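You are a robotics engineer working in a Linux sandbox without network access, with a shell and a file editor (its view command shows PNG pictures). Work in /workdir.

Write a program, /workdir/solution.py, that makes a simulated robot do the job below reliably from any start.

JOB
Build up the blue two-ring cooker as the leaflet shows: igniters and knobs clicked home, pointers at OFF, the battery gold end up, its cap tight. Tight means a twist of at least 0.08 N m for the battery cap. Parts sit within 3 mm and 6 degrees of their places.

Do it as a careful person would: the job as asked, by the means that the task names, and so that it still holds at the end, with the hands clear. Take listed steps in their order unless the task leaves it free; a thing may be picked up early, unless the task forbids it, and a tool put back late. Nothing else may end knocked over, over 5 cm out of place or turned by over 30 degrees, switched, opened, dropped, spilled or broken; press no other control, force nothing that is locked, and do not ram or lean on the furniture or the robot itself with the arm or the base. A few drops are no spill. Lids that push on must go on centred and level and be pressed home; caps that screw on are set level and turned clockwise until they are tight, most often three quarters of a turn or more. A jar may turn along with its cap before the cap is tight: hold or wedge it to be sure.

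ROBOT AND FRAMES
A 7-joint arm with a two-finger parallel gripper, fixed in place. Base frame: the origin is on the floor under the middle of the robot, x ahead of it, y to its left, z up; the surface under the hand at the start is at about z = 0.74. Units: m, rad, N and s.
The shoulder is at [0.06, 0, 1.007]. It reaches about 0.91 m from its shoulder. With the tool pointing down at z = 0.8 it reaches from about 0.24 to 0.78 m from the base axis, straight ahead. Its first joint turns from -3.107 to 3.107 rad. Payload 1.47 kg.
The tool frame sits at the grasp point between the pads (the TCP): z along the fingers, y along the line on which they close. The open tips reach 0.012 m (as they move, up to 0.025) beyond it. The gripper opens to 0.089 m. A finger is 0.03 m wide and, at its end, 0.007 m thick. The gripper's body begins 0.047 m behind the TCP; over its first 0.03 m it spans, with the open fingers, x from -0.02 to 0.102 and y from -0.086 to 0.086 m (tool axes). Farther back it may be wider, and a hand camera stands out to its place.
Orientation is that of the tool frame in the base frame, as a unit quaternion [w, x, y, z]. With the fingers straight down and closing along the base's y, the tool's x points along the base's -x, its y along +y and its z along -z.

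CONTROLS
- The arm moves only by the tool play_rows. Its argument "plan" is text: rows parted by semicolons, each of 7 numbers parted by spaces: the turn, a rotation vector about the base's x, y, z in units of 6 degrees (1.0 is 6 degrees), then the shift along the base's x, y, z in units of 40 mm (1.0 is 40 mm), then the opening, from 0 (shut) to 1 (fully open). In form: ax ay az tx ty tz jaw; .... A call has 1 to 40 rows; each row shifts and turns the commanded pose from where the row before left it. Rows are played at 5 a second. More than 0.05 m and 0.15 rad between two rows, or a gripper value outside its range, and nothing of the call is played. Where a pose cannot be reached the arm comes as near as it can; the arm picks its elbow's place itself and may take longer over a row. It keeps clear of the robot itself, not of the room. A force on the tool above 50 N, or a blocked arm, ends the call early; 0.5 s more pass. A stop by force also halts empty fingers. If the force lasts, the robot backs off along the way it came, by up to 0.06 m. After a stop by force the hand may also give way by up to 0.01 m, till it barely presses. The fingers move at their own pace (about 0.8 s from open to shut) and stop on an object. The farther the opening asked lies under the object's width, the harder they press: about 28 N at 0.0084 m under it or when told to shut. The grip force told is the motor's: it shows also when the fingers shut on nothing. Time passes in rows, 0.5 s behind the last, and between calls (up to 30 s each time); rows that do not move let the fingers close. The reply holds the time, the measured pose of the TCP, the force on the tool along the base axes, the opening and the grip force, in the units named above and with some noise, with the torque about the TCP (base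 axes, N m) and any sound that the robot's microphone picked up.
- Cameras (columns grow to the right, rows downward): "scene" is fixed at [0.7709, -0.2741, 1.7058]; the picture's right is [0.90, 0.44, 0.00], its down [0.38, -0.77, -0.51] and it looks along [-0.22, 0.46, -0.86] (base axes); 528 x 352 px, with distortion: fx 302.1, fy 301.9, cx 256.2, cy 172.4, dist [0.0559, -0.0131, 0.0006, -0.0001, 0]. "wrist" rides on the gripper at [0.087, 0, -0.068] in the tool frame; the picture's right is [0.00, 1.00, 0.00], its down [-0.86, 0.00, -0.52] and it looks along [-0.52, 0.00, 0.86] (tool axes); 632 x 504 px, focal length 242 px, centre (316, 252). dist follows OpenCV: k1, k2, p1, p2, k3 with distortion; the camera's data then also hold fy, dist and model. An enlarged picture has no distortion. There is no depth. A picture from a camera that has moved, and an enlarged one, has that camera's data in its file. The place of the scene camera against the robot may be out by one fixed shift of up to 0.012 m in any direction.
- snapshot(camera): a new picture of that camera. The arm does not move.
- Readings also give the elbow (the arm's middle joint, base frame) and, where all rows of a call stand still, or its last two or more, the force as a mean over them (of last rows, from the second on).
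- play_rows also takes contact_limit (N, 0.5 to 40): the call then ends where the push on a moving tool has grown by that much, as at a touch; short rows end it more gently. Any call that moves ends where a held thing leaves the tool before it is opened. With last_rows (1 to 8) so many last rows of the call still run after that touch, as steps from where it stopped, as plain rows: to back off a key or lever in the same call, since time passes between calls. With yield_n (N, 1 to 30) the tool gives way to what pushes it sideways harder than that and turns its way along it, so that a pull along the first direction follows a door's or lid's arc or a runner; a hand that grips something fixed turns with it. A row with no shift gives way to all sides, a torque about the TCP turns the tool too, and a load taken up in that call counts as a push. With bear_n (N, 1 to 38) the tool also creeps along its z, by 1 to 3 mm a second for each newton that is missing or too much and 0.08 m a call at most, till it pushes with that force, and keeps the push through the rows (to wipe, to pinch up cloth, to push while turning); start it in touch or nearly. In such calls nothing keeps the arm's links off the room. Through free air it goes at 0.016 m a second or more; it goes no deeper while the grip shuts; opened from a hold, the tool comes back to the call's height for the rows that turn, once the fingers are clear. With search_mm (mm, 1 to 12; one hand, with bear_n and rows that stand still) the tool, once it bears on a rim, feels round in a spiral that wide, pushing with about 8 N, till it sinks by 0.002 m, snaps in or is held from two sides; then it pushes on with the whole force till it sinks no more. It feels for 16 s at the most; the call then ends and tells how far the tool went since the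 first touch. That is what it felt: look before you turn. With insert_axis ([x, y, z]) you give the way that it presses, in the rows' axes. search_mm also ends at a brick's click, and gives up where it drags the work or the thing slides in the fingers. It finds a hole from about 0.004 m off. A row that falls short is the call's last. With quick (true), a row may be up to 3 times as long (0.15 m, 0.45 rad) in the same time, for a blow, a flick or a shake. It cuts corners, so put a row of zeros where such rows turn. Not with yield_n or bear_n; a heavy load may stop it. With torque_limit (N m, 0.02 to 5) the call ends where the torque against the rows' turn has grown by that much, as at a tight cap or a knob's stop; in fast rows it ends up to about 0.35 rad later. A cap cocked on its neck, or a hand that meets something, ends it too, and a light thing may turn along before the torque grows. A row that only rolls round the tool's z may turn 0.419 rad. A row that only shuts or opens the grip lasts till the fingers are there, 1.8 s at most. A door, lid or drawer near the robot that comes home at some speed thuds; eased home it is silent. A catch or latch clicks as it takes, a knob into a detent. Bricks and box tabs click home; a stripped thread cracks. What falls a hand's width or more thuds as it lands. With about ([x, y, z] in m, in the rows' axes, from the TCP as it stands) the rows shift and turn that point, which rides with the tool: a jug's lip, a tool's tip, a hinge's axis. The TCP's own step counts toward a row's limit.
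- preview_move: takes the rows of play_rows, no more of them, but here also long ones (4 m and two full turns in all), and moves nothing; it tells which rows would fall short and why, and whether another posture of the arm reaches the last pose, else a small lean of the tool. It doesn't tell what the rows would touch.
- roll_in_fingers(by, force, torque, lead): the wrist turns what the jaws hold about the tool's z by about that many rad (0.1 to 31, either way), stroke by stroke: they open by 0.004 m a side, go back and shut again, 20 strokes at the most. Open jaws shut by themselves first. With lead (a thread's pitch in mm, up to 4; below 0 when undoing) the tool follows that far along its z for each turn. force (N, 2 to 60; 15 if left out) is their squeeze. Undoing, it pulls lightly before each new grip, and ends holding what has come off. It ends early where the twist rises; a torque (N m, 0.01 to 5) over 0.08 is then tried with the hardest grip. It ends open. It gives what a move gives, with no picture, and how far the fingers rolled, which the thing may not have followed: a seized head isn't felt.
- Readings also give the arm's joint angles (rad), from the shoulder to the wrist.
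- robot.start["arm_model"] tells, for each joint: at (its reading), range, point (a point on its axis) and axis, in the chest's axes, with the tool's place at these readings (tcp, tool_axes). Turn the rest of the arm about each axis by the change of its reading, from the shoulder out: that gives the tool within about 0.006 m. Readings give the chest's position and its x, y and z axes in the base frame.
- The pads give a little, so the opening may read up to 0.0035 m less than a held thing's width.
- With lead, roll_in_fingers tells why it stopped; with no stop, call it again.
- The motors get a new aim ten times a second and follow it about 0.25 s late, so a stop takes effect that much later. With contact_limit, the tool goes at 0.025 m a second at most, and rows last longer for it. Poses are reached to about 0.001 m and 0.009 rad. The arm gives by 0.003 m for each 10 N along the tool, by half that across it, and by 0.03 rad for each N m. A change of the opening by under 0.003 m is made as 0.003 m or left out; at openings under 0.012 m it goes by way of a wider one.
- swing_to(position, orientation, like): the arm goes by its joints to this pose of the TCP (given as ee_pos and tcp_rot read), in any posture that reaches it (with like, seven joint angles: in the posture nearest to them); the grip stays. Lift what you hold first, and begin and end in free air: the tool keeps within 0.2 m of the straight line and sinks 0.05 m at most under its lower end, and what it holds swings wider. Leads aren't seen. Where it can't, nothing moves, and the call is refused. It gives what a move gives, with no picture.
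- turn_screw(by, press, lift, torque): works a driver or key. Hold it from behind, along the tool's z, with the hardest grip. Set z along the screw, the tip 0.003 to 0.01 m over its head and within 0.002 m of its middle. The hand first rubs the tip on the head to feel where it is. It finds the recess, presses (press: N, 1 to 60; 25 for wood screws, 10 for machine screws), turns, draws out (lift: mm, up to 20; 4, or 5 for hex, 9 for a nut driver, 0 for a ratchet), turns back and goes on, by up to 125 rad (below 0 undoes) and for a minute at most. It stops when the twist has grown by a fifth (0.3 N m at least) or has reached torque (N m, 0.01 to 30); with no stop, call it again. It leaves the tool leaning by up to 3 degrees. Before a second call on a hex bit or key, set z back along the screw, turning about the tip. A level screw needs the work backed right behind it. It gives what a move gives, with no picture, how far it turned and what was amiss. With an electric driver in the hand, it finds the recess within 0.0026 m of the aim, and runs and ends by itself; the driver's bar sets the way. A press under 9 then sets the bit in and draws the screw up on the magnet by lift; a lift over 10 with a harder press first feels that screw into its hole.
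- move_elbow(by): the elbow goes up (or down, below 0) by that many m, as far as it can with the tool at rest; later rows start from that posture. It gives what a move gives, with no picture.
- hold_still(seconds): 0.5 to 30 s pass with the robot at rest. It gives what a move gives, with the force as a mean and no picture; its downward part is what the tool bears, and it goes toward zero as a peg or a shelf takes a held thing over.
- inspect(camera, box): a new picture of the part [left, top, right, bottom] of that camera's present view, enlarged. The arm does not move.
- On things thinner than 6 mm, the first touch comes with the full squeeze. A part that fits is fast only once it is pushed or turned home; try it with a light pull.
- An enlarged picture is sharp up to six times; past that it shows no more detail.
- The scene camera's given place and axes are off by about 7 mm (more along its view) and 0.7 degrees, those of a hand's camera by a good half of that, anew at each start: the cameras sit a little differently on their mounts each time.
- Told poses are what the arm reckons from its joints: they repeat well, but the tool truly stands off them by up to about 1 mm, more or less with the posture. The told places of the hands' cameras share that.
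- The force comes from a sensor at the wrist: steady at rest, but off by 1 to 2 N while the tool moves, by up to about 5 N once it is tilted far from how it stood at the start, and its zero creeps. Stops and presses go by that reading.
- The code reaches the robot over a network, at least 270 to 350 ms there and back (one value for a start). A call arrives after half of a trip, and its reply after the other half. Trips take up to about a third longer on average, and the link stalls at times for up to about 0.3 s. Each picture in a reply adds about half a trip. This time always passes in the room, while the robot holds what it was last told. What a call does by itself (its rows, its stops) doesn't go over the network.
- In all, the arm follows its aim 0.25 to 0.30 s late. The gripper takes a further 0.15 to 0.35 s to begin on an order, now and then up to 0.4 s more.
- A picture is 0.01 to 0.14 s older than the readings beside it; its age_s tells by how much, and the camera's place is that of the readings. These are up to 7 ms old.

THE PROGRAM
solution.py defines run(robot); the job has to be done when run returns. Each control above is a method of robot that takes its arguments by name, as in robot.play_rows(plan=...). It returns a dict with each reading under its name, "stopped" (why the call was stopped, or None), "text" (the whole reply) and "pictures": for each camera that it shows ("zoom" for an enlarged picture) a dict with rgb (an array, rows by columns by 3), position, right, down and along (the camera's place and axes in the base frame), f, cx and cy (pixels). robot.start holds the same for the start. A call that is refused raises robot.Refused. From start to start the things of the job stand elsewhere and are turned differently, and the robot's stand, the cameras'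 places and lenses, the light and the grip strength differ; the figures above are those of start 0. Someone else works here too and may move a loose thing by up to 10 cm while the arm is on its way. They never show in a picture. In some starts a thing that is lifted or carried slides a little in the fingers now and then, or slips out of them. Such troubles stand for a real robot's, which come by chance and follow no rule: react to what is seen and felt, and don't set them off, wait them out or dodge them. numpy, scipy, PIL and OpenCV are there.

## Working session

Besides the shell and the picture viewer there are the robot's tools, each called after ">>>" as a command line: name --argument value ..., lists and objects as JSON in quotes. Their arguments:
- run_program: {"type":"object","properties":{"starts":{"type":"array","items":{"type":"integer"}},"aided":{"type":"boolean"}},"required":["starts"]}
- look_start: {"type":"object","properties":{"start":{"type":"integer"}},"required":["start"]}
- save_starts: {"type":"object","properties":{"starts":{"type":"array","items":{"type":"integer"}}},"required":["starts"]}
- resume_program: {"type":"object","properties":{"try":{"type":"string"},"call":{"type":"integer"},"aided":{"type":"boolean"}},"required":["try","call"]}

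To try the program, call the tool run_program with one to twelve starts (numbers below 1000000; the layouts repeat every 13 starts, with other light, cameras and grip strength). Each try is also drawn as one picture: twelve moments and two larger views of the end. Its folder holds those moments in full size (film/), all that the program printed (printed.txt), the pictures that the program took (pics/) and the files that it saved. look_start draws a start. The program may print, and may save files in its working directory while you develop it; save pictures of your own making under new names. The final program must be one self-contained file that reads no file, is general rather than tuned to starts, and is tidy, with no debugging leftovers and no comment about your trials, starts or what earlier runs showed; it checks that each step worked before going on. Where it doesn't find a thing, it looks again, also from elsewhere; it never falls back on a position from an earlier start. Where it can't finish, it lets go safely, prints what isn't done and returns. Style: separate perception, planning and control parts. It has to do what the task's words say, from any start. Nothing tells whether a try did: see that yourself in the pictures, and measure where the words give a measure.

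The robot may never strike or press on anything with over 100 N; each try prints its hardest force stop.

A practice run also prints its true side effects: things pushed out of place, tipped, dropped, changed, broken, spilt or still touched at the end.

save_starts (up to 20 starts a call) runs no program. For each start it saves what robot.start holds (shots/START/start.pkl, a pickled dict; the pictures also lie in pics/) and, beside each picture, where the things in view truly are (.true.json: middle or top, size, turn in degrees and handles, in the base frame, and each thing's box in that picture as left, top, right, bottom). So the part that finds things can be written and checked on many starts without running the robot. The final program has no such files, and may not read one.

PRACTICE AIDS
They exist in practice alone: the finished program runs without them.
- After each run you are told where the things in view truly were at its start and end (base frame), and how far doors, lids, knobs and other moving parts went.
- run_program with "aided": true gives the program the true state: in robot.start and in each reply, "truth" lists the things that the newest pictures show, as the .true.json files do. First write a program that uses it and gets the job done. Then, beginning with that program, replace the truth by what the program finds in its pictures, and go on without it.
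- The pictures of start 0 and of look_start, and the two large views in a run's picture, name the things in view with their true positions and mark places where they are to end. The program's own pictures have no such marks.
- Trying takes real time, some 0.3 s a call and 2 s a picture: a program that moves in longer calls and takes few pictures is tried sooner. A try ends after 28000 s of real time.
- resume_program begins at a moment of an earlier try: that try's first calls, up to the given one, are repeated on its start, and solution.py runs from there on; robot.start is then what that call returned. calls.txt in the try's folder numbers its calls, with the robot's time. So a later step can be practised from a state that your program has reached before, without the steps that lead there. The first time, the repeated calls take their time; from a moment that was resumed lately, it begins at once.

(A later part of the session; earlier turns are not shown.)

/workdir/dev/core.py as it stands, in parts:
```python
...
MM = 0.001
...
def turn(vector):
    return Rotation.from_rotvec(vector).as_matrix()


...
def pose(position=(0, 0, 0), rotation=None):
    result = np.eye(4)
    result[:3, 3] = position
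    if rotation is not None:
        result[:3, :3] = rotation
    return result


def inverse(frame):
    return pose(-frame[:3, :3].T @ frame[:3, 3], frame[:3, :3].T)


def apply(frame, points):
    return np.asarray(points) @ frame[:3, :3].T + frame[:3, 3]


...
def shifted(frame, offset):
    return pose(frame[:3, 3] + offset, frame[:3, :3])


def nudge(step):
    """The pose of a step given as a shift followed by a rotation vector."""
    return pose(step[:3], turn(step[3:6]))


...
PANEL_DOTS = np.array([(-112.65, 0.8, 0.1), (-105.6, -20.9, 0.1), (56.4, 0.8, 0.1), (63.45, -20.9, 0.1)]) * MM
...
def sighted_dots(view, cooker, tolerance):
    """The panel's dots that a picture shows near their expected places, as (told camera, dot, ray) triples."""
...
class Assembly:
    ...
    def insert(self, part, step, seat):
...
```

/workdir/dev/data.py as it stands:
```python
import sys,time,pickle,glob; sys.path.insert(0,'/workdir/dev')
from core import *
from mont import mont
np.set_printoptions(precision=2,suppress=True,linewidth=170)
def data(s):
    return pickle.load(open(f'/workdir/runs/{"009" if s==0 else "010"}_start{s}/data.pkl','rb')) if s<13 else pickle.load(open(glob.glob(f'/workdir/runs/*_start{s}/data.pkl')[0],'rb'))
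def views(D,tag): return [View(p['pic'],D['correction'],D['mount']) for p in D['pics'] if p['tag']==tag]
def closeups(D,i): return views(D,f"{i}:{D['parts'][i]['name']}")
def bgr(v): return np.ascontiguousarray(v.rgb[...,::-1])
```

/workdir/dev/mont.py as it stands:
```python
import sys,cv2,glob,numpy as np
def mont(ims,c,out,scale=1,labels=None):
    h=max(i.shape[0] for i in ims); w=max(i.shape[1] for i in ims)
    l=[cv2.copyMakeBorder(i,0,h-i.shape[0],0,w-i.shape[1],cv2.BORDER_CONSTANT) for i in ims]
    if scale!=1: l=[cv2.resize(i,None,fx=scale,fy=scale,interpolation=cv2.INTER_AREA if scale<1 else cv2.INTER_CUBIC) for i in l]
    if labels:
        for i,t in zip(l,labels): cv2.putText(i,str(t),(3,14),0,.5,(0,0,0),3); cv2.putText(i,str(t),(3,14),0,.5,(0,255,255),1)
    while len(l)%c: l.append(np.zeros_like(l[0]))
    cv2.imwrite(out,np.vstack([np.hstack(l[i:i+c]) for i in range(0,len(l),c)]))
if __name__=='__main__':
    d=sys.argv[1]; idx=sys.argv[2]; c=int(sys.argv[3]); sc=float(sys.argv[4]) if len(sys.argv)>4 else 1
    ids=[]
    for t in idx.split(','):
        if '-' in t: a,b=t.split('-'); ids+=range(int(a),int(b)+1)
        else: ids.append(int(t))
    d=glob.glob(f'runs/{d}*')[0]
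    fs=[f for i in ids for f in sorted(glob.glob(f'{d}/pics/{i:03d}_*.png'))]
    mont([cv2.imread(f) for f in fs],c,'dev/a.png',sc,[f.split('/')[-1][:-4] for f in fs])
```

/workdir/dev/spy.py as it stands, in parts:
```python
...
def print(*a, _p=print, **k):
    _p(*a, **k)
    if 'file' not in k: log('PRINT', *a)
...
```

```bash
cd /workdir && cat > dev/o2.py <<'E'
import sys; sys.path.insert(0,'/workdir/dev')
from data import *
S=[];DD=[]
for s in range(13):
    D=data(s); DD.append(D); sg=[]
    for v in views(D,'find')+views(D,'cal')+views(D,'survey'):
        sg+=sighted_dots(v,D['cooker'],3*MM)
    S.append(sg)
def run(ff):
    def res(x):
        dots=PANEL_DOTS.copy(); dots[0,0]-=x[0]/2; dots[1,0]-=x[0]/2; dots[2,0]+=x[0]/2; dots[3,0]+=x[0]/2; dots[[1,3],:2]+=x[1:3]; out=[]
        for i,(D,sg) in enumerate(zip(DD,S)):
            v=x[4+10*i:14+10*i]; C=shifted(D['cooker']@pose(rotation=turn(Z*v[3])),v[:3]); E=D['correction']@nudge(v[4:])
            cams,d,rays=(np.array(c) for c in zip(*sg)); idx=np.argmin(np.linalg.norm(d[:,None]-PANEL_DOTS,axis=2),1)
            t=cams@E; seen=np.einsum("ni,nij->nj",apply(C,dots[idx])-t[:,:3,3],t[:,:3,:3])
            out.append((seen[:,:2]-rays[:,:2]*(1+x[3]*ff)*seen[:,2:]).ravel()/(.2*MM)); out.append(v[4:]/.02)
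        return np.r_[np.concatenate(out),x[3]*1e-3]
    f=least_squares(res,np.zeros(134),loss='soft_l1',f_scale=2,x_scale=MM); x=f.x
    print('cost',f.cost,'dspan,ddot',x[:3]*1000,'focal',x[3]*1000)
    for i,D in enumerate(DD):
        v=x[4+10*i:14+10*i]; C=shifted(D['cooker']@pose(rotation=turn(Z*v[3])),v[:3]); t=[t for t in D['truth'] if 'cooker' in t['name']][0]
        print(i,len(S[i]),apply(inverse(C),t['centre'])*1000,round(C[2,3]*1000,2),round(np.degrees(np.arctan2(C[1,0],C[0,0])),2),end=' | ')
    print()
run(0); run(1)
E
python3 dev/o2.py
```

```text
cost 162.87992763614739 dspan,ddot [-1.05 -0.05  0.15] focal 9.819247874721125e-15
0 36 [  0.4   94.24 -18.41] 804.41 -45.03 | 1 22 [ -0.71  92.97 -18.45] 804.45 -44.91 | 2 35 [  0.75  93.07 -18.66] 804.66 -44.97 | 3 38 [ -0.34  93.1  -18.48] 804.48 -44.98 | 4 35 [ -1.44  93.04 -18.5 ] 804.5 -44.97 | 5 35 [ -0.76  94.28 -18.39] 804.39 -45.05 | 6 36 [ -0.38  93.56 -18.69] 804.69 -89.95 | 7 35 [  0.21  93.45 -18.83] 804.83 -44.96 | 8 23 [ -1.29  94.63 -18.63] 804.63 -45.04 | 9 39 [ -1.28  93.89 -18.96] 804.96 -45.0 | 10 23 [ -0.29  94.39 -18.22] 804.22 -89.98 | 11 36 [  0.13  94.09 -18.3 ] 804.3 -90.03 | 12 24 [ -0.32  93.92 -18.74] 804.74 -44.95 | 
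cost 161.75254907008502 dspan,ddot [-1.07 -0.05  0.15] focal 1.1607568314710623
0 36 [  0.4   94.24 -18.41] 804.41 -45.03 | 1 22 [ -0.71  92.96 -18.44] 804.44 -44.91 | 2 35 [  0.74  93.07 -18.67] 804.67 -44.97 | 3 38 [ -0.35  93.1  -18.49] 804.49 -44.98 | 4 35 [ -1.44  93.04 -18.51] 804.51 -44.98 | 5 35 [ -0.77  94.29 -18.39] 804.39 -45.06 | 6 36 [ -0.4   93.56 -18.71] 804.71 -89.95 | 7 35 [  0.2   93.45 -18.84] 804.84 -44.97 | 8 23 [ -1.29  94.63 -18.62] 804.62 -45.03 | 9 39 [ -1.28  93.89 -18.96] 804.96 -45.0 | 10 23 [ -0.29  94.39 -18.23] 804.23 -89.98 | 11 36 [  0.13  94.09 -18.31] 804.31 -90.03 | 12 24 [ -0.33  93.92 -18.76] 804.76 -44.95 | 
```

```bash
cd /workdir; ls; ls src dev; wc -l src/*.py; cat dev/build.py
```

```text
dev
pics
runs
shots
solution.py
src
start0
dev:
a.png
b.png
build.py
cal.py
cams004.pkl
collect.py
core.py
data.py
dv.py
e1.py
e2.py
e3.py
e4.py
e5.py
e6.py
fitdim.py
geo.py
gt.pkl
h004.npy
lib0.py
meas.py
mont.py
o1.py
o2.py
scenes.png
spy.py
sv.py
t1.pkl
t1.py
t10.py
t2.py
t3.py
t4.pkl
t4.py
t5.py
t6.py
t7.py
t8.py
t9.py
t_close.py
truth.py
wrists.png
wrists2.png

src:
00_base.py
10_models.py
11_grips.py
12_kinds.py
14_terrain.py
15_kinematics.py
20_cameras.py
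22_matching.py
30_space.py
32_grasps.py
40_control.py
50_workplace.py
60_job.py
  121 src/00_base.py
  226 src/10_models.py
   77 src/11_grips.py
  137 src/12_kinds.py
   78 src/14_terrain.py
   61 src/15_kinematics.py
  207 src/20_cameras.py
  244 src/22_matching.py
   65 src/30_space.py
  131 src/32_grasps.py
  140 src/40_control.py
  192 src/50_workplace.py
  190 src/60_job.py
 1869 total
import sys,glob
src=''.join(open(f).read() for f in sorted(glob.glob('/workdir/src/*.py')))
open('/workdir/dev/core.py','w').write(src+'\ndef log(*a): pass\ndef truth_error(*a): pass\n')
if len(sys.argv)==1: src=''.join(l for l in src.splitlines(True) if not l.rstrip().endswith('#DEV'))
for f in sys.argv[1:]: src+='\n\n'+(open(f).read() if '=' not in f else f)
open('/workdir/solution.py','w').write(src.rstrip()+'\n')
compile(src,'solution.py','exec'); print('built',src.count('\n'),'lines')
```

```bash
cd /workdir; cat src/00_base.py src/10_models.py src/11_grips.py src/12_kinds.py
```

```text
"""Builds up the two-ring cooker in the order of its leaflet.

Sections: geometry, models of the things, perception, planning, control, and the job itself.
Lengths are in metres and poses are 4 x 4 matrices; only the tables of shapes are in millimetres.
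"""
from dataclasses import dataclass, field, replace
from functools import cached_property, lru_cache

import cv2
import numpy as np
from numpy.lib.stride_tricks import sliding_window_view
from scipy.optimize import least_squares
from scipy.spatial.transform import Rotation

MM = 0.001
DEG = np.pi / 180
X, Y, Z = np.eye(3)
TABLE_HEIGHT = 0.74


class Trouble(Exception):
    """A step did not work out; the message tells what was seen or felt."""


# ======================================================================================
# Geometry
# ======================================================================================

def turn(vector):
    return Rotation.from_rotvec(vector).as_matrix()


def turn_vector(matrix):
    return Rotation.from_matrix(matrix).as_rotvec()


def pose(position=(0, 0, 0), rotation=None):
    result = np.eye(4)
    result[:3, 3] = position
    if rotation is not None:
        result[:3, :3] = rotation
    return result


def inverse(frame):
    return pose(-frame[:3, :3].T @ frame[:3, 3], frame[:3, :3].T)


def apply(frame, points):
    return np.asarray(points) @ frame[:3, :3].T + frame[:3, 3]


def carried(frames, points):
    """The points as each of many frames places them."""
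    return points @ frames[:, :3, :3].transpose(0, 2, 1) + frames[:, None, :3, 3]


def shifted(frame, offset):
    return pose(frame[:3, 3] + offset, frame[:3, :3])


def nudge(step):
    """The pose of a step given as a shift followed by a rotation vector."""
    return pose(step[:3], turn(step[3:6]))


def unit(vector):
    return vector / (np.linalg.norm(vector, axis=-1, keepdims=True) + 1e-12)


def angle_between(a, b):
    return np.arccos(np.clip(np.sum(unit(a) * unit(b), axis=-1), -1, 1))


def level_direction(azimuth):
    return np.array([np.cos(azimuth), np.sin(azimuth), 0.0])


def direction_at(azimuth, rise):
    return np.cos(rise) * level_direction(azimuth) + np.sin(rise) * Z


def shortest_turn(a, b):
    """The smallest rotation that takes direction a to direction b."""
    axis = np.cross(a, b)
    if np.linalg.norm(axis) < 1e-9:
        axis = np.cross(a, X if abs(a[0]) < 0.9 else Y)
    return turn(unit(axis) * angle_between(a, b))


def spaced(low, high, step):
    return np.linspace(low, high, max(2, int(np.ceil(abs(high - low) / step)) + 1))


def around(count):
    return np.arange(count) * 2 * np.pi / count


def grid(*axes):
    return np.stack(np.meshgrid(*axes, indexing="ij"), -1).reshape(-1, len(axes))


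def box_surface(low, high, step):
    points = grid(*[spaced(a, b, step) for a, b in zip(low, high)])
    return points[(np.isclose(points, low) | np.isclose(points, high)).any(1)]


def round_kernel(radius):
    return cv2.getStructuringElement(cv2.MORPH_ELLIPSE, (2 * radius + 1, 2 * radius + 1))


def ring_kernel(inner, outer):
    """A filter that averages over a ring of cells."""
    distances = np.hypot(*np.mgrid[-outer:outer + 1, -outer:outer + 1])
    ring = np.float32((distances >= inner) & (distances <= outer))
    return ring / ring.sum()


FINGERS_DOWN = np.diag([-1.0, 1.0, -1.0])


# ======================================================================================
# Models: the parts, the cooker and the hand
# ======================================================================================

class Shape:
    """A solid: a (radius, height) profile turned about z, with bars and painted lines on it."""

    CELL = 0.1 * MM

    def __init__(self, profile, bars=(), lines=()):
        self.profile = np.array(profile, float) * MM
        self.bars = np.array(bars, float).reshape(-1, 2, 3) * MM
        self.lines = np.concatenate([np.array(lines, float).reshape(-1, 2, 3) * MM, self._bar_edges()])
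        self.radius = self.profile[:, 0].max()
        self.height = max([self.profile[:, 1].max(), *self.bars[:, 1, 2]])
        self.middle = Z * self.height / 2
        self.size = np.hypot(2 * self.radius, self.height)
        self.grain = float(np.clip(self.size / 70, 0.4 * MM, 1.2 * MM))
        self.cloud = self._surface(self.grain)
        self.sparse = self._surface(max(2 * MM, self.size / 30))
        self._section = self._draw_section()
        self._steps = np.r_[np.arange(0.4, 2.1, 0.4) * MM, spaced(2.5 * MM, self.size, self.size / 45)]

    def _bar_edges(self):
        edges = []
        for bar in self.bars:
            corners = grid(*bar.T)
            edges += [(a, b) for i, a in enumerate(corners) for b in corners[:i] if np.sum(a != b) == 1]
        return np.array(edges).reshape(-1, 2, 3)

    def _surface(self, step):
        points = [box_surface(low, high, step) for low, high in self.bars]
        for a, b in zip(self.profile, np.roll(self.profile, -1, 0)):
            for share in np.linspace(0, 1, int(np.linalg.norm(b - a) / step) + 1, endpoint=False):
                radius, height = a + share * (b - a)
                angles = around(int(2 * np.pi * radius / step) + 1)
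                points.append(np.c_[radius * np.cos(angles), radius * np.sin(angles), 0 * angles + height])
        return np.vstack(points)

    def _draw_section(self):
        section = np.zeros((int(self.height / self.CELL) + 12, int(self.radius / self.CELL) + 6), np.uint8)
        cv2.fillPoly(section, [np.round(self.profile / self.CELL + [0, 5]).astype(np.int32)], 1)
        return cv2.erode(section, np.ones((5, 5)), borderValue=1) > 0

    def contains(self, points):
        rows, columns = self._section.shape
        row = np.clip(points[..., 2] / self.CELL + 5.5, 0, rows - 1).astype(int)
        column = np.minimum(np.hypot(points[..., 0], points[..., 1]) / self.CELL + 0.5, columns - 1).astype(int)
        inside = self._section[row, column]
        for low, high in self.bars + np.array([[0.2 * MM], [-0.2 * MM]]):
            within = np.ones_like(inside)
            for axis in range(3):
                within &= (points[..., axis] > low[axis]) & (points[..., axis] < high[axis])
            inside |= within
        return inside

    def outline(self, eye, step):
        """Points and tangents of the creases and contours that are seen from the eye."""
        points, tangents = [], []
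        lines = list(self.lines)
        distance, azimuth = np.hypot(eye[0], eye[1]), np.arctan2(eye[1], eye[0])
        for (radius, height), (next_radius, next_height) in zip(self.profile, np.roll(self.profile, -1, 0)):
            if radius == 0:
                continue
            angles = around(int(2 * np.pi * radius / step) + 4)
            points.append(np.c_[radius * np.cos(angles), radius * np.sin(angles), 0 * angles + height])
            tangents.append(np.c_[-np.sin(angles), np.cos(angles), 0 * angles])
            if next_radius == radius and next_height > height and distance > radius:
                for side in (1, -1):
                    foot = radius * level_direction(azimuth + side * np.arccos(radius / distance))
                    lines.append((foot + Z * height, foot + Z * next_height))
        for a, b in lines:
            count = int(np.linalg.norm(b - a) / step) + 1
            points.append(a + np.outer((np.arange(count) + 0.5) / count, b - a))
            tangents.append(np.tile(unit(b - a), (count, 1)))
        points, tangents = np.vstack(points), np.vstack(tangents)
        seen = self.shows(eye, points) & (abs(np.sum(unit(eye - points) * tangents, axis=1)) < 0.97)
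        return points[seen], tangents[seen]

    def shows(self, eye, points):
        return ~self.contains(points[:, None] + unit(eye - points)[:, None] * self._steps[:, None]).any(1)

    def on_silhouette(self, eye, points):
        """Whether the line of sight only grazes the solid at each point."""
        return ~self.contains(points[:, None] - unit(eye - points)[:, None] * self._steps[2::2, None]).any(1)


def crown_shape(radius):
    wall, recess, spigot = radius + 0.2, radius - 5.95, radius - 7.4
    return Shape([(8.8, 0), (spigot, 0), (spigot, 5.9), (wall, 5.9), (wall, 18), (recess + 1.05, 18),
                  (recess, 16.95), (recess, 11.45), (8.8, 11.45)])


def burner_cap_shape(radius):
    wall, spigot = radius + 0.1, radius - 6.4
    return Shape([(0, 0), (spigot, 0), (spigot, 6), (wall, 6), (wall, 12.35), (wall - 0.7, 13.4), (0, 14.2)])


def support_shape():
    bars = [np.sort(np.round(bar @ turn(Z * azimuth).T, 3), axis=0) for azimuth in around(4)
            for bar in ([(68, -2.6, 10.1), (74, 2.6, 43.4)], [(34.8, -2.6, 43.4), (74, 2.6, 54.3)])]
    return Shape([(66.7, 0), (73.25, 0), (73.25, 10.1), (66.7, 10.1)], bars)


def cup_shape(radius):
    return Shape([(0, 0), (radius, 0), (radius, 12), (radius - 3.1, 12), (radius - 4.1, 11), (radius - 4.1, 0.1),
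                  (4, 0.1), (4, 6.5), (2.5, 8), (0, 8)])


IGNITER_SHAPE = Shape([(0, 0), (1.7, 0), (2.5, 0.8), (2.5, 7.5), (4.55, 7.5), (4.55, 24.7), (3.5, 25.7),
                       (1.25, 25.7), (1.25, 29), (0, 29)])
TUBE_SHAPE = Shape([(5.4, 0), (8.03, 0), (8.03, 22.1), (5.4, 22.1), (4.4, 21), (4.4, 1.1)])
BATTERY_SHAPE = Shape([(0, 0), (7, 0), (7, 35.7), (7, 48.7), (2.7, 48.9), (2.7, 50.1), (0, 50.1)])
BATTERY_CAP_SHAPE = Shape([(12.3, 0), (14.6, 0), (14.6, 22.9), (13.7, 24.1), (7.9, 24.1), (7.9, 26.5), (0, 27),
                           (0, 22), (11.2, 22), (11.2, 1)])
KNOB_SHAPE = Shape([(3.5, 0), (17.05, 0), (17.05, 7), (0, 7), (0, 6), (3.5, 6)],
                   [[(-16.1, -5.2, 7), (16.1, 5.2, 22)]],
                   [[(3, side, 22.2), (15, side, 22.2)] for side in (-1.35, 1.35)]
                   + [[(end, -1.35, 22.2), (end, 1.35, 22.2)] for end in (3, 15)])
SOCKET_SHAPE = Shape([(0, 0), (6, 0), (6, 8), (3.7, 8), (2.7, 7), (2.7, 0.1), (0, 0.1)])
SPINDLE_SHAPE = Shape([(0, 0), (3, 0), (3, 11), (2, 12), (0, 12)])
WELL_SHAPE = Shape([(7.7, 0), (10.9, 0), (10.9, 12), (8.95, 12), (7.7, 10.75)])
SMALL_HOLDER_SHAPE = Shape([(2.9, 0), (11, 0), (11, 8.7), (2.9, 8.7)])
LARGE_HOLDER_SHAPE = Shape([(7.8, 0), (13, 0), (13, 13.9), (7.8, 13.9)])
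DISC_SHAPE = Shape([(0, 0), (65, 0), (62, 3.5), (0, 3.5)])

# The cooker's frame lies on its panel midway between the spindles: x to the small ring, y to the back.
PANEL_DOTS = np.array([(-112.65, 0.8, 0.1), (-105.6, -20.9, 0.1), (56.4, 0.8, 0.1), (63.45, -20.9, 0.1)]) * MM
BURNERS = np.array([(-84.5, 121.7, 5.1), (84.5, 121.7, 5.1)]) * MM
SOCKETS = np.array([(-46.8, 121.7, 5.1), (53.8, 121.7, 5.1)]) * MM
SPINDLES = np.array([(-84.5, 0, 0), (84.5, 0, 0)]) * MM
WELL = np.array([0, 5.0, 0]) * MM
PLATE_LEVEL, BOARD_LEVEL, TABLE_LEVEL = 1.6 * MM, -52 * MM, -64 * MM
PLATE_OUTLINE = np.array([(-166, 43), (166, 198)]) * MM
BODY_OUTLINE = np.array([(-171, -30), (171, 205)]) * MM
BOARD_OUTLINE = np.array([(-430, -97.2), (430, 222.8)]) * MM
SEARCH_OUTLINE = np.array([(-600, -150), (600, 340)]) * MM
# Blocks that the arm keeps out of: the leaning leaflet, and the ends of the table, where other things stand.
KEEP_OUT = ([(np.array([(-290, front), (260, 590)]) * MM, level * MM)
             for front, level in ((238, 30), (285, 120), (330, 215))]
            + [(np.array([(left, -140), (left + 170, 590)]) * MM, 20 * MM) for left in (-800, 630)])
CUP_SHAPES = (cup_shape(26.1), cup_shape(19.1))
FIXTURES = ([(shape, at) for shape, at in zip(CUP_SHAPES, BURNERS)] + [(WELL_SHAPE, WELL)]
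            + [(SOCKET_SHAPE, at) for at in SOCKETS] + [(SPINDLE_SHAPE, at) for at in SPINDLES]
            + [(DISC_SHAPE, at - Z * DISC_SHAPE.height) for at in BURNERS]
            + [(SMALL_HOLDER_SHAPE, np.array([side * 225.1 * MM, -57.2 * MM, BOARD_LEVEL])) for side in (-1, 1)]
            + [(LARGE_HOLDER_SHAPE, np.array([-60.3 * MM, -72.3 * MM, BOARD_LEVEL]))])


class Hand:
    """The gripper with its camera, in the tool frame."""

    OPEN = 88.8 * MM
    SIDE_ROOM = 3.5 * MM
    HALF_WIDTH = 16.5 * MM
    CORNER = 4 * MM
    THICKNESS = 6.5 * MM
    BODY = np.array([[(-28, -54, -85), (28, 54, -49)], [(-40, -52, -210), (40, 52, -85)],
                     [(-62, -21, -130), (-35, 21, -80)], [(74, -17, -110), (114, 17, -66)],
                     [(35, -8, -135), (80, 8, -92)]]) * MM

    @staticmethod
    def reach(gap):
        """How far the fingertips stand beyond the TCP; they swing on links."""
        return np.sqrt((54 * MM) ** 2 - (gap / 2 - 9.5 * MM) ** 2) - 28.9 * MM

    @classmethod
    def finger_boxes(cls, gap):
        """Plate, rib and links of both fingers."""
        inner, outer, tip = gap / 2, gap / 2 + cls.THICKNESS, cls.reach(gap)
        right = np.array([[(-cls.HALF_WIDTH, inner, tip - 42 * MM), (cls.HALF_WIDTH, outer, tip)],
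                          [(-8.5 * MM, outer, tip - 42 * MM), (8.5 * MM, outer + 6 * MM, tip - 9 * MM)],
                          [(-15 * MM, inner, -60 * MM), (15 * MM, outer + 12 * MM, tip - 40 * MM)],
                          [(-9 * MM, outer, -80 * MM), (9 * MM, outer + 46 * MM - 0.13 * gap, tip - 55 * MM)]])
        return np.concatenate([right, np.sort(right * [1, -1, 1], axis=1)])

    @classmethod
    @lru_cache(maxsize=64)
    def finger_points(cls, gap):
        """Points on the outer ends of the fingers, whose corners are rounded."""
        boxes = cls.finger_boxes(gap)
        points = np.vstack([box_surface(low, high, 3.3 * MM) for low, high in boxes[[0, 1, 4, 5]]])
        centres = np.c_[np.sign(points[:, 0]) * (cls.HALF_WIDTH - cls.CORNER), points[:, 1],
                        np.full(len(points), cls.reach(gap) - cls.CORNER)]
        corner = (abs(points[:, 0]) > abs(centres[:, 0])) & (points[:, 2] > centres[:, 2])
        points[corner] = centres[corner] + cls.CORNER * unit(points[corner] - centres[corner])
        rim = (abs(points[:, 0]) > cls.HALF_WIDTH - 1e-6) | corner | (points[:, 2] > cls.reach(gap) - 14 * MM)
        return points[rim]

    @classmethod
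    @lru_cache(maxsize=64)
    def body_points(cls, gap):
        boxes = np.concatenate([cls.BODY, cls.finger_boxes(gap)[[2, 3, 6, 7]]])
        return np.vstack([box_surface(low, high, 16 * MM) for low, high in boxes])

    @classmethod
    def outer_points(cls, gap):
        return np.vstack([cls.finger_points(gap)[::5], cls.body_points(gap)[::2]])

    @classmethod
    def opening_for(cls, width):
        return max(width + 2 * cls.SIDE_ROOM, 13 * MM)

    @classmethod
    @lru_cache(maxsize=64)
    def closing_points(cls, width):
        """Points on the fingers as they stand open round a thing of that width, and on their tips once shut on it."""
        shut = cls.finger_points(width)
        return np.vstack([cls.finger_points(cls.opening_for(width)), shut[shut[:, 2] > cls.reach(width) - 3 * MM]])

    @classmethod
    def on_pads(cls, points, gap):
        """Which points lie between the pads, well away from their edges."""
        beyond = np.stack([abs(points[..., 0]) - cls.HALF_WIDTH, points[..., 2] - cls.reach(gap)]) + cls.CORNER
        return (np.hypot(*np.maximum(beyond, 0)) < cls.CORNER - MM) & (points[..., 2] > cls.reach(gap) - 34 * MM)

    @classmethod
    def hides(cls, eye, points, gap, margin):
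        """Which of the points the fingers or the palm hide from the eye."""
        boxes = np.concatenate([cls.finger_boxes(gap), cls.BODY[:1]]) + np.array([[-margin], [margin]])
        rays = points - eye
        shares = (boxes[:, :, None] - eye) / np.where(abs(rays) < 1e-9, 1e-9, rays)
        enter, leave = shares.min(1).max(-1), shares.max(1).min(-1)
        return ((enter < leave) & (enter < 1) & (leave > 0)).any(0)


@dataclass(eq=False)
class Handle:
    """Two opposite faces of a part. In each of its `frames` the fingers close along y and bear on the `spots`."""

    width: float
    spots: np.ndarray
    frames: np.ndarray
    rotations: np.ndarray
    cost: float = 0.0
    whole: bool = False                 # whether the pads must cover all of the spots


def tilted_tools(steepest, rolls=(0,)):
    """Rotations of the tool that close along y and lean by up to that many degrees from straight down."""
    tilts = np.arange(-steepest, steepest + 1, 7.5) * DEG
    return np.array([turn(Y * tilt) @ FINGERS_DOWN @ turn(Z * roll) for roll in rolls for tilt in tilts])


def yawed(count):
    return np.array([pose(rotation=turn(Z * yaw)) for yaw in around(count)])


def wall_handle(radius, low, high, steepest, frames=yawed(24), cost=0.0):
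    spots = grid([0], [0], spaced(low, high, 0.5)) * MM
    return Handle(2 * radius * MM, spots, frames, tilted_tools(steepest), cost)


def bar_handle(thickness, lengthwise, upward, steepest, frames):
    spots = grid(spaced(*lengthwise, 2), [0], spaced(*upward, 1.2)) * MM
    return Handle(thickness * MM, spots, frames, tilted_tools(steepest, (0, np.pi)))


def end_handle(length, radius):
    """The two ends of a lying part, by which it can be fetched from beside a wall."""
    spots = grid([-radius, radius], [-length / 2, length / 2], [-radius, radius]) * MM
    frames = yawed(24) @ pose(Z * length / 2 * MM, turn(X * np.pi / 2))
    rolls = np.array([0, -6, 6, -12, 12, 180, 174, 186, 168, 192]) * DEG
    return Handle(length * MM, spots, frames, tilted_tools(0, rolls), 2.4, whole=True)


class Grips:
    """The ways to hold a part by a handle with one rotation of the tool: the tool's places, and a cost for each."""

    LEAST_HOLD = 3 * MM

    def __init__(self, shape, handle, rotation):
        self.handle, self.rotation = handle, rotation
        reach, spots = Hand.reach(handle.width), handle.spots @ rotation * [1, 0, 1]
        middle, half = spots.mean(0), np.ptp(spots, axis=0) / 2
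        step = np.clip(shape.size / 20, 1.25 * MM, 2.5 * MM)
        steps = int((Hand.HALF_WIDTH + half[0]) / step)
        places = middle - grid(np.arange(-steps, steps + 1) * step, [0],
                               reach - np.arange(MM - half[2], max(half[2] + 5 * MM, 14 * MM), max(MM, half[2] / 12)))
        held = Hand.on_pads(spots - places[:, None], handle.width)
        shares = held / np.maximum(1, held.sum(1, keepdims=True))
        centres = shares @ spots
        lengths = np.sqrt(12 * np.maximum(0, shares @ np.sum(spots ** 2, axis=1) - np.sum(centres ** 2, axis=1)))
        cloud = apply(inverse(handle.frames[0]), shape.sparse) @ rotation
        good = (held.all(1) if handle.whole else lengths > self.LEAST_HOLD) & ~self._strikes(cloud, places)
        off_pad = abs(centres - places)[:, 0] / Hand.HALF_WIDTH
        lever = np.linalg.norm(centres - cloud.mean(0), axis=1)
        weakness = lengths / 0.02 if handle.whole else 12 * MM / np.maximum(lengths, self.LEAST_HOLD)
        costs = handle.cost + weakness + 0.3 * off_pad + lever / 0.1
        self.places, self.costs = places[good] @ rotation.T, costs[good]

    def _strikes(self, cloud, places):
        """Whether the part, given along the tool's axes, is in the way of the hand as that comes to each place."""
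        width, margin = self.handle.width, np.array([[-1, 0, -1000], [1, 0, 1]]) * MM
        fingers = [Hand.finger_boxes(gap) + margin for gap in (width + 2 * MM, Hand.opening_for(width) + MM)]
        struck = np.zeros(len(places), bool)
        for low, high in np.concatenate([*fingers, Hand.BODY + 8 * margin]):
            beside = cloud[(cloud[:, 1] > low[1]) & (cloud[:, 1] < high[1])]
            across, along = (beside[:, axis] - places[:, axis, None] for axis in (0, 2))
            struck |= ((across > low[0]) & (across < high[0]) & (along < high[2])).any(1)
        return struck


def upright(yaws=(0,)):
    return list(turn(np.outer(yaws, Z)))


def leaning(angle, count, yaws=(0,), sweep=2 * np.pi):
    return [turn(level_direction(azimuth) * angle * DEG) @ rotation
            for azimuth in around(count) * sweep / (2 * np.pi) for rotation in upright(yaws)]


def band(radius, heights, count=8):
    return np.array([radius * level_direction(azimuth) + Z * height
                     for height in heights for azimuth in around(count)]) * MM


@dataclass(eq=False)
class Kind:
    """One sort of part: what it looks like, how it may rest and how it can be held."""

    name: str
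    shape: Shape
    rests: list                         # the rotations in which it is looked for
    patches: list                       # colours, each with points that have it
    handles: list
    alike: np.ndarray = field(default_factory=lambda: yawed(24))    # turns that make no difference to it
    count: int = 1
    stands: bool = True
    lies: bool = False
    showiest_height: float = 12 * MM
    sure_score: float = 0.7

    @cached_property
    def grips(self):
        every = [Grips(self.shape, handle, rotation) for handle in self.handles for rotation in handle.rotations]
        return [grips for grips in every if len(grips.costs)]

    def middle(self, frame):
        return apply(frame, self.shape.middle)

    def resting(self, rotation, point):
        """Its pose with that rotation, standing on the level of the point with its middle over it."""
        lowest = ((self.shape.sparse - self.shape.middle) @ rotation[2]).min()
        return pose(point - Z * lowest - rotation @ self.shape.middle, rotation)

    def squared(self, frame, cooker):
        """The same pose of a round part with its y level, and along the cooker's where it stands upright."""
        if len(self.alike) < 24:
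            return frame
        axis = frame[:3, 2]
        x = unit(np.cross(np.cross(Z, axis) if abs(axis[2]) < 0.99 else cooker[:3, 1], axis))
        return pose(frame[:3, 3], np.c_[x, np.cross(axis, x), axis])


DISC_RESTS = upright() + leaning(12, 6) + leaning(24, 12) + leaning(36, 18)
KNOB_YAWS, SUPPORT_YAWS = around(20), around(22) / 4
EITHER_END_UP = np.concatenate([yawed(24), yawed(24) @ pose(Z * TUBE_SHAPE.height, turn(Y * np.pi))])


def crown_kind(name, radius):
    return Kind(name, crown_shape(radius), DISC_RESTS, [("pale", band(radius - 2.5, [18], 16))],
                [wall_handle(radius + 0.2, 5.9, 18, 45)])


def burner_cap_kind(name, radius):
    return Kind(name, burner_cap_shape(radius), DISC_RESTS, [("dark", band(radius - 3, [13.5], 16))],
                [wall_handle(radius + 0.1, 6, 12.35, 45)])


IGNITER = Kind("igniter", IGNITER_SHAPE, upright() + leaning(90, 36), [("pale", band(4.55, [11, 16, 21]))],
               [wall_handle(4.55, 7.5, 24.7, 135), wall_handle(2.5, 0.8, 7.5, 135, cost=0.5), end_handle(29, 0.5)],
               count=2, stands=False, lies=True, showiest_height=5 * MM)
TUBE = Kind("mixing tube", TUBE_SHAPE, upright() + leaning(90, 18, sweep=np.pi),
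            [("brass", np.r_[band(8.03, [4, 11, 18]), band(6.7, [0, 22.1])])],
            [wall_handle(8.03, 0, 22.1, 90, EITHER_END_UP), end_handle(22.1, 2.5)], EITHER_END_UP, count=2, lies=True)
CROWNS = (crown_kind("large crown", 29), crown_kind("small crown", 22))
BURNER_CAPS = (burner_cap_kind("large burner cap", 29), burner_cap_kind("small burner cap", 22))
SUPPORT = Kind("pan support", support_shape(), upright(SUPPORT_YAWS) + leaning(8.5, 8, SUPPORT_YAWS),
               [("dark", np.r_[band(70, [10.1], 20), band(45, [54.3], 4), band(62, [54.3], 4)])],
               [bar_handle(5.2, (34.8, 74), (43.4, 54.3), 60, yawed(4))], yawed(4), count=2)
BATTERY = Kind("battery", BATTERY_SHAPE, upright() + leaning(90, 40),
               [("green", band(7, [18, 24, 30])), ("brass", np.r_[band(7, [39, 45]), band(5, [48.8])])],
               [wall_handle(7, 0, 48.7, 120), end_handle(50.1, 1)], lies=True, showiest_height=25 * MM)
BATTERY_CAP = Kind("battery cap", BATTERY_CAP_SHAPE, upright() + leaning(90, 30),
                   [("red", np.r_[band(14.6, [5, 12, 19]), band(11, [24.1])])],
                   [wall_handle(14.6, 0, 22.9, 135)], lies=True)
KNOB = Kind("knob", KNOB_SHAPE, upright(KNOB_YAWS) + leaning(27, 10, KNOB_YAWS) + leaning(39, 14, KNOB_YAWS),
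            [("dark", np.r_[band(14, [7], 12), np.array([(x, 0, 22) for x in (-13, -9, -5)]) * MM]),
             ("white", np.array([(x, 0, 22) for x in (6, 9, 12)]) * MM)],
            [bar_handle(10.4, (-16.1, 16.1), (7, 22), 45, yawed(1))], yawed(1), count=2)
KINDS = (SUPPORT, *BURNER_CAPS, *CROWNS, BATTERY_CAP, KNOB, BATTERY, TUBE, IGNITER)


@dataclass(eq=False)
class Place:
    """A pose that a part is to be put in, and how the hand may hold it there."""

    frame: np.ndarray
    slack: float = 0.0                  # how far above the pose it may be let go
    slant: float = 90 * DEG             # how far the tool may lean
    on_axis: bool = False               # whether the tool must stand on the part's axis


@dataclass(eq=False)
class Step:
    """One line of the leaflet: a part, its seat in the cooker's frame, and what takes it there."""

    name: str
    kind: Kind
    seat: Place
    fixture: tuple                      # the shape that takes the part, and its place
    depth: float                        # the part's way from its first touch of the fixture to its seat
    clicks: bool = False
    screws: bool = False


def leaflet_steps():
    def seat(position, slack, slant, yaw=0, on_axis=False):
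        return Place(pose(position, turn(Z * yaw * DEG)), slack * MM, slant * DEG, on_axis)

    sides = ("left", "right")
    crown_rise, cap_rise = Z * 6.1 * MM, Z * 18.1 * MM
    steps = [Step(f"{side} igniter", IGNITER, seat(at + Z * 0.5 * MM, 2, 50), (SOCKET_SHAPE, at), 7.5 * MM, clicks=True)
             for side, at in zip(sides, SOCKETS)]
    steps += [Step(f"{side} mixing tube", TUBE, seat(at, 2, 30), (cup, at), 8 * MM)
              for side, cup, at in zip(sides, CUP_SHAPES, BURNERS)]
    steps += [Step(kind.name, kind, seat(at + crown_rise, 0, 45), (cup, at), 5.9 * MM)
              for kind, cup, at in zip(CROWNS, CUP_SHAPES, BURNERS)]
    steps += [Step(kind.name, kind, seat(at + cap_rise, 2, 45), (crown.shape, at + crown_rise), 6 * MM)
              for kind, crown, at in zip(BURNER_CAPS, CROWNS, BURNERS)]
    steps += [Step(f"{side} pan support", SUPPORT, seat(np.r_[at[:2], PLATE_LEVEL], 0, 60, 45),
                   (cap.shape, at + cap_rise), 3.5 * MM) for side, cap, at in zip(sides, BURNER_CAPS, BURNERS)]
    steps += [Step("battery", BATTERY, seat(WELL - Z * 24 * MM, 12, 45), (WELL_SHAPE, WELL), 36 * MM),
              Step("battery cap", BATTERY_CAP, seat(WELL + Z * 4 * MM, 0, 3, on_axis=True), (WELL_SHAPE, WELL), 8 * MM,
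                   screws=True)]
    return steps + [Step(f"{side} knob", KNOB, seat(at + Z * MM, 0, 30, 90), (SPINDLE_SHAPE, at), 11 * MM, clicks=True)
                    for side, at in zip(sides, SPINDLES)]
```

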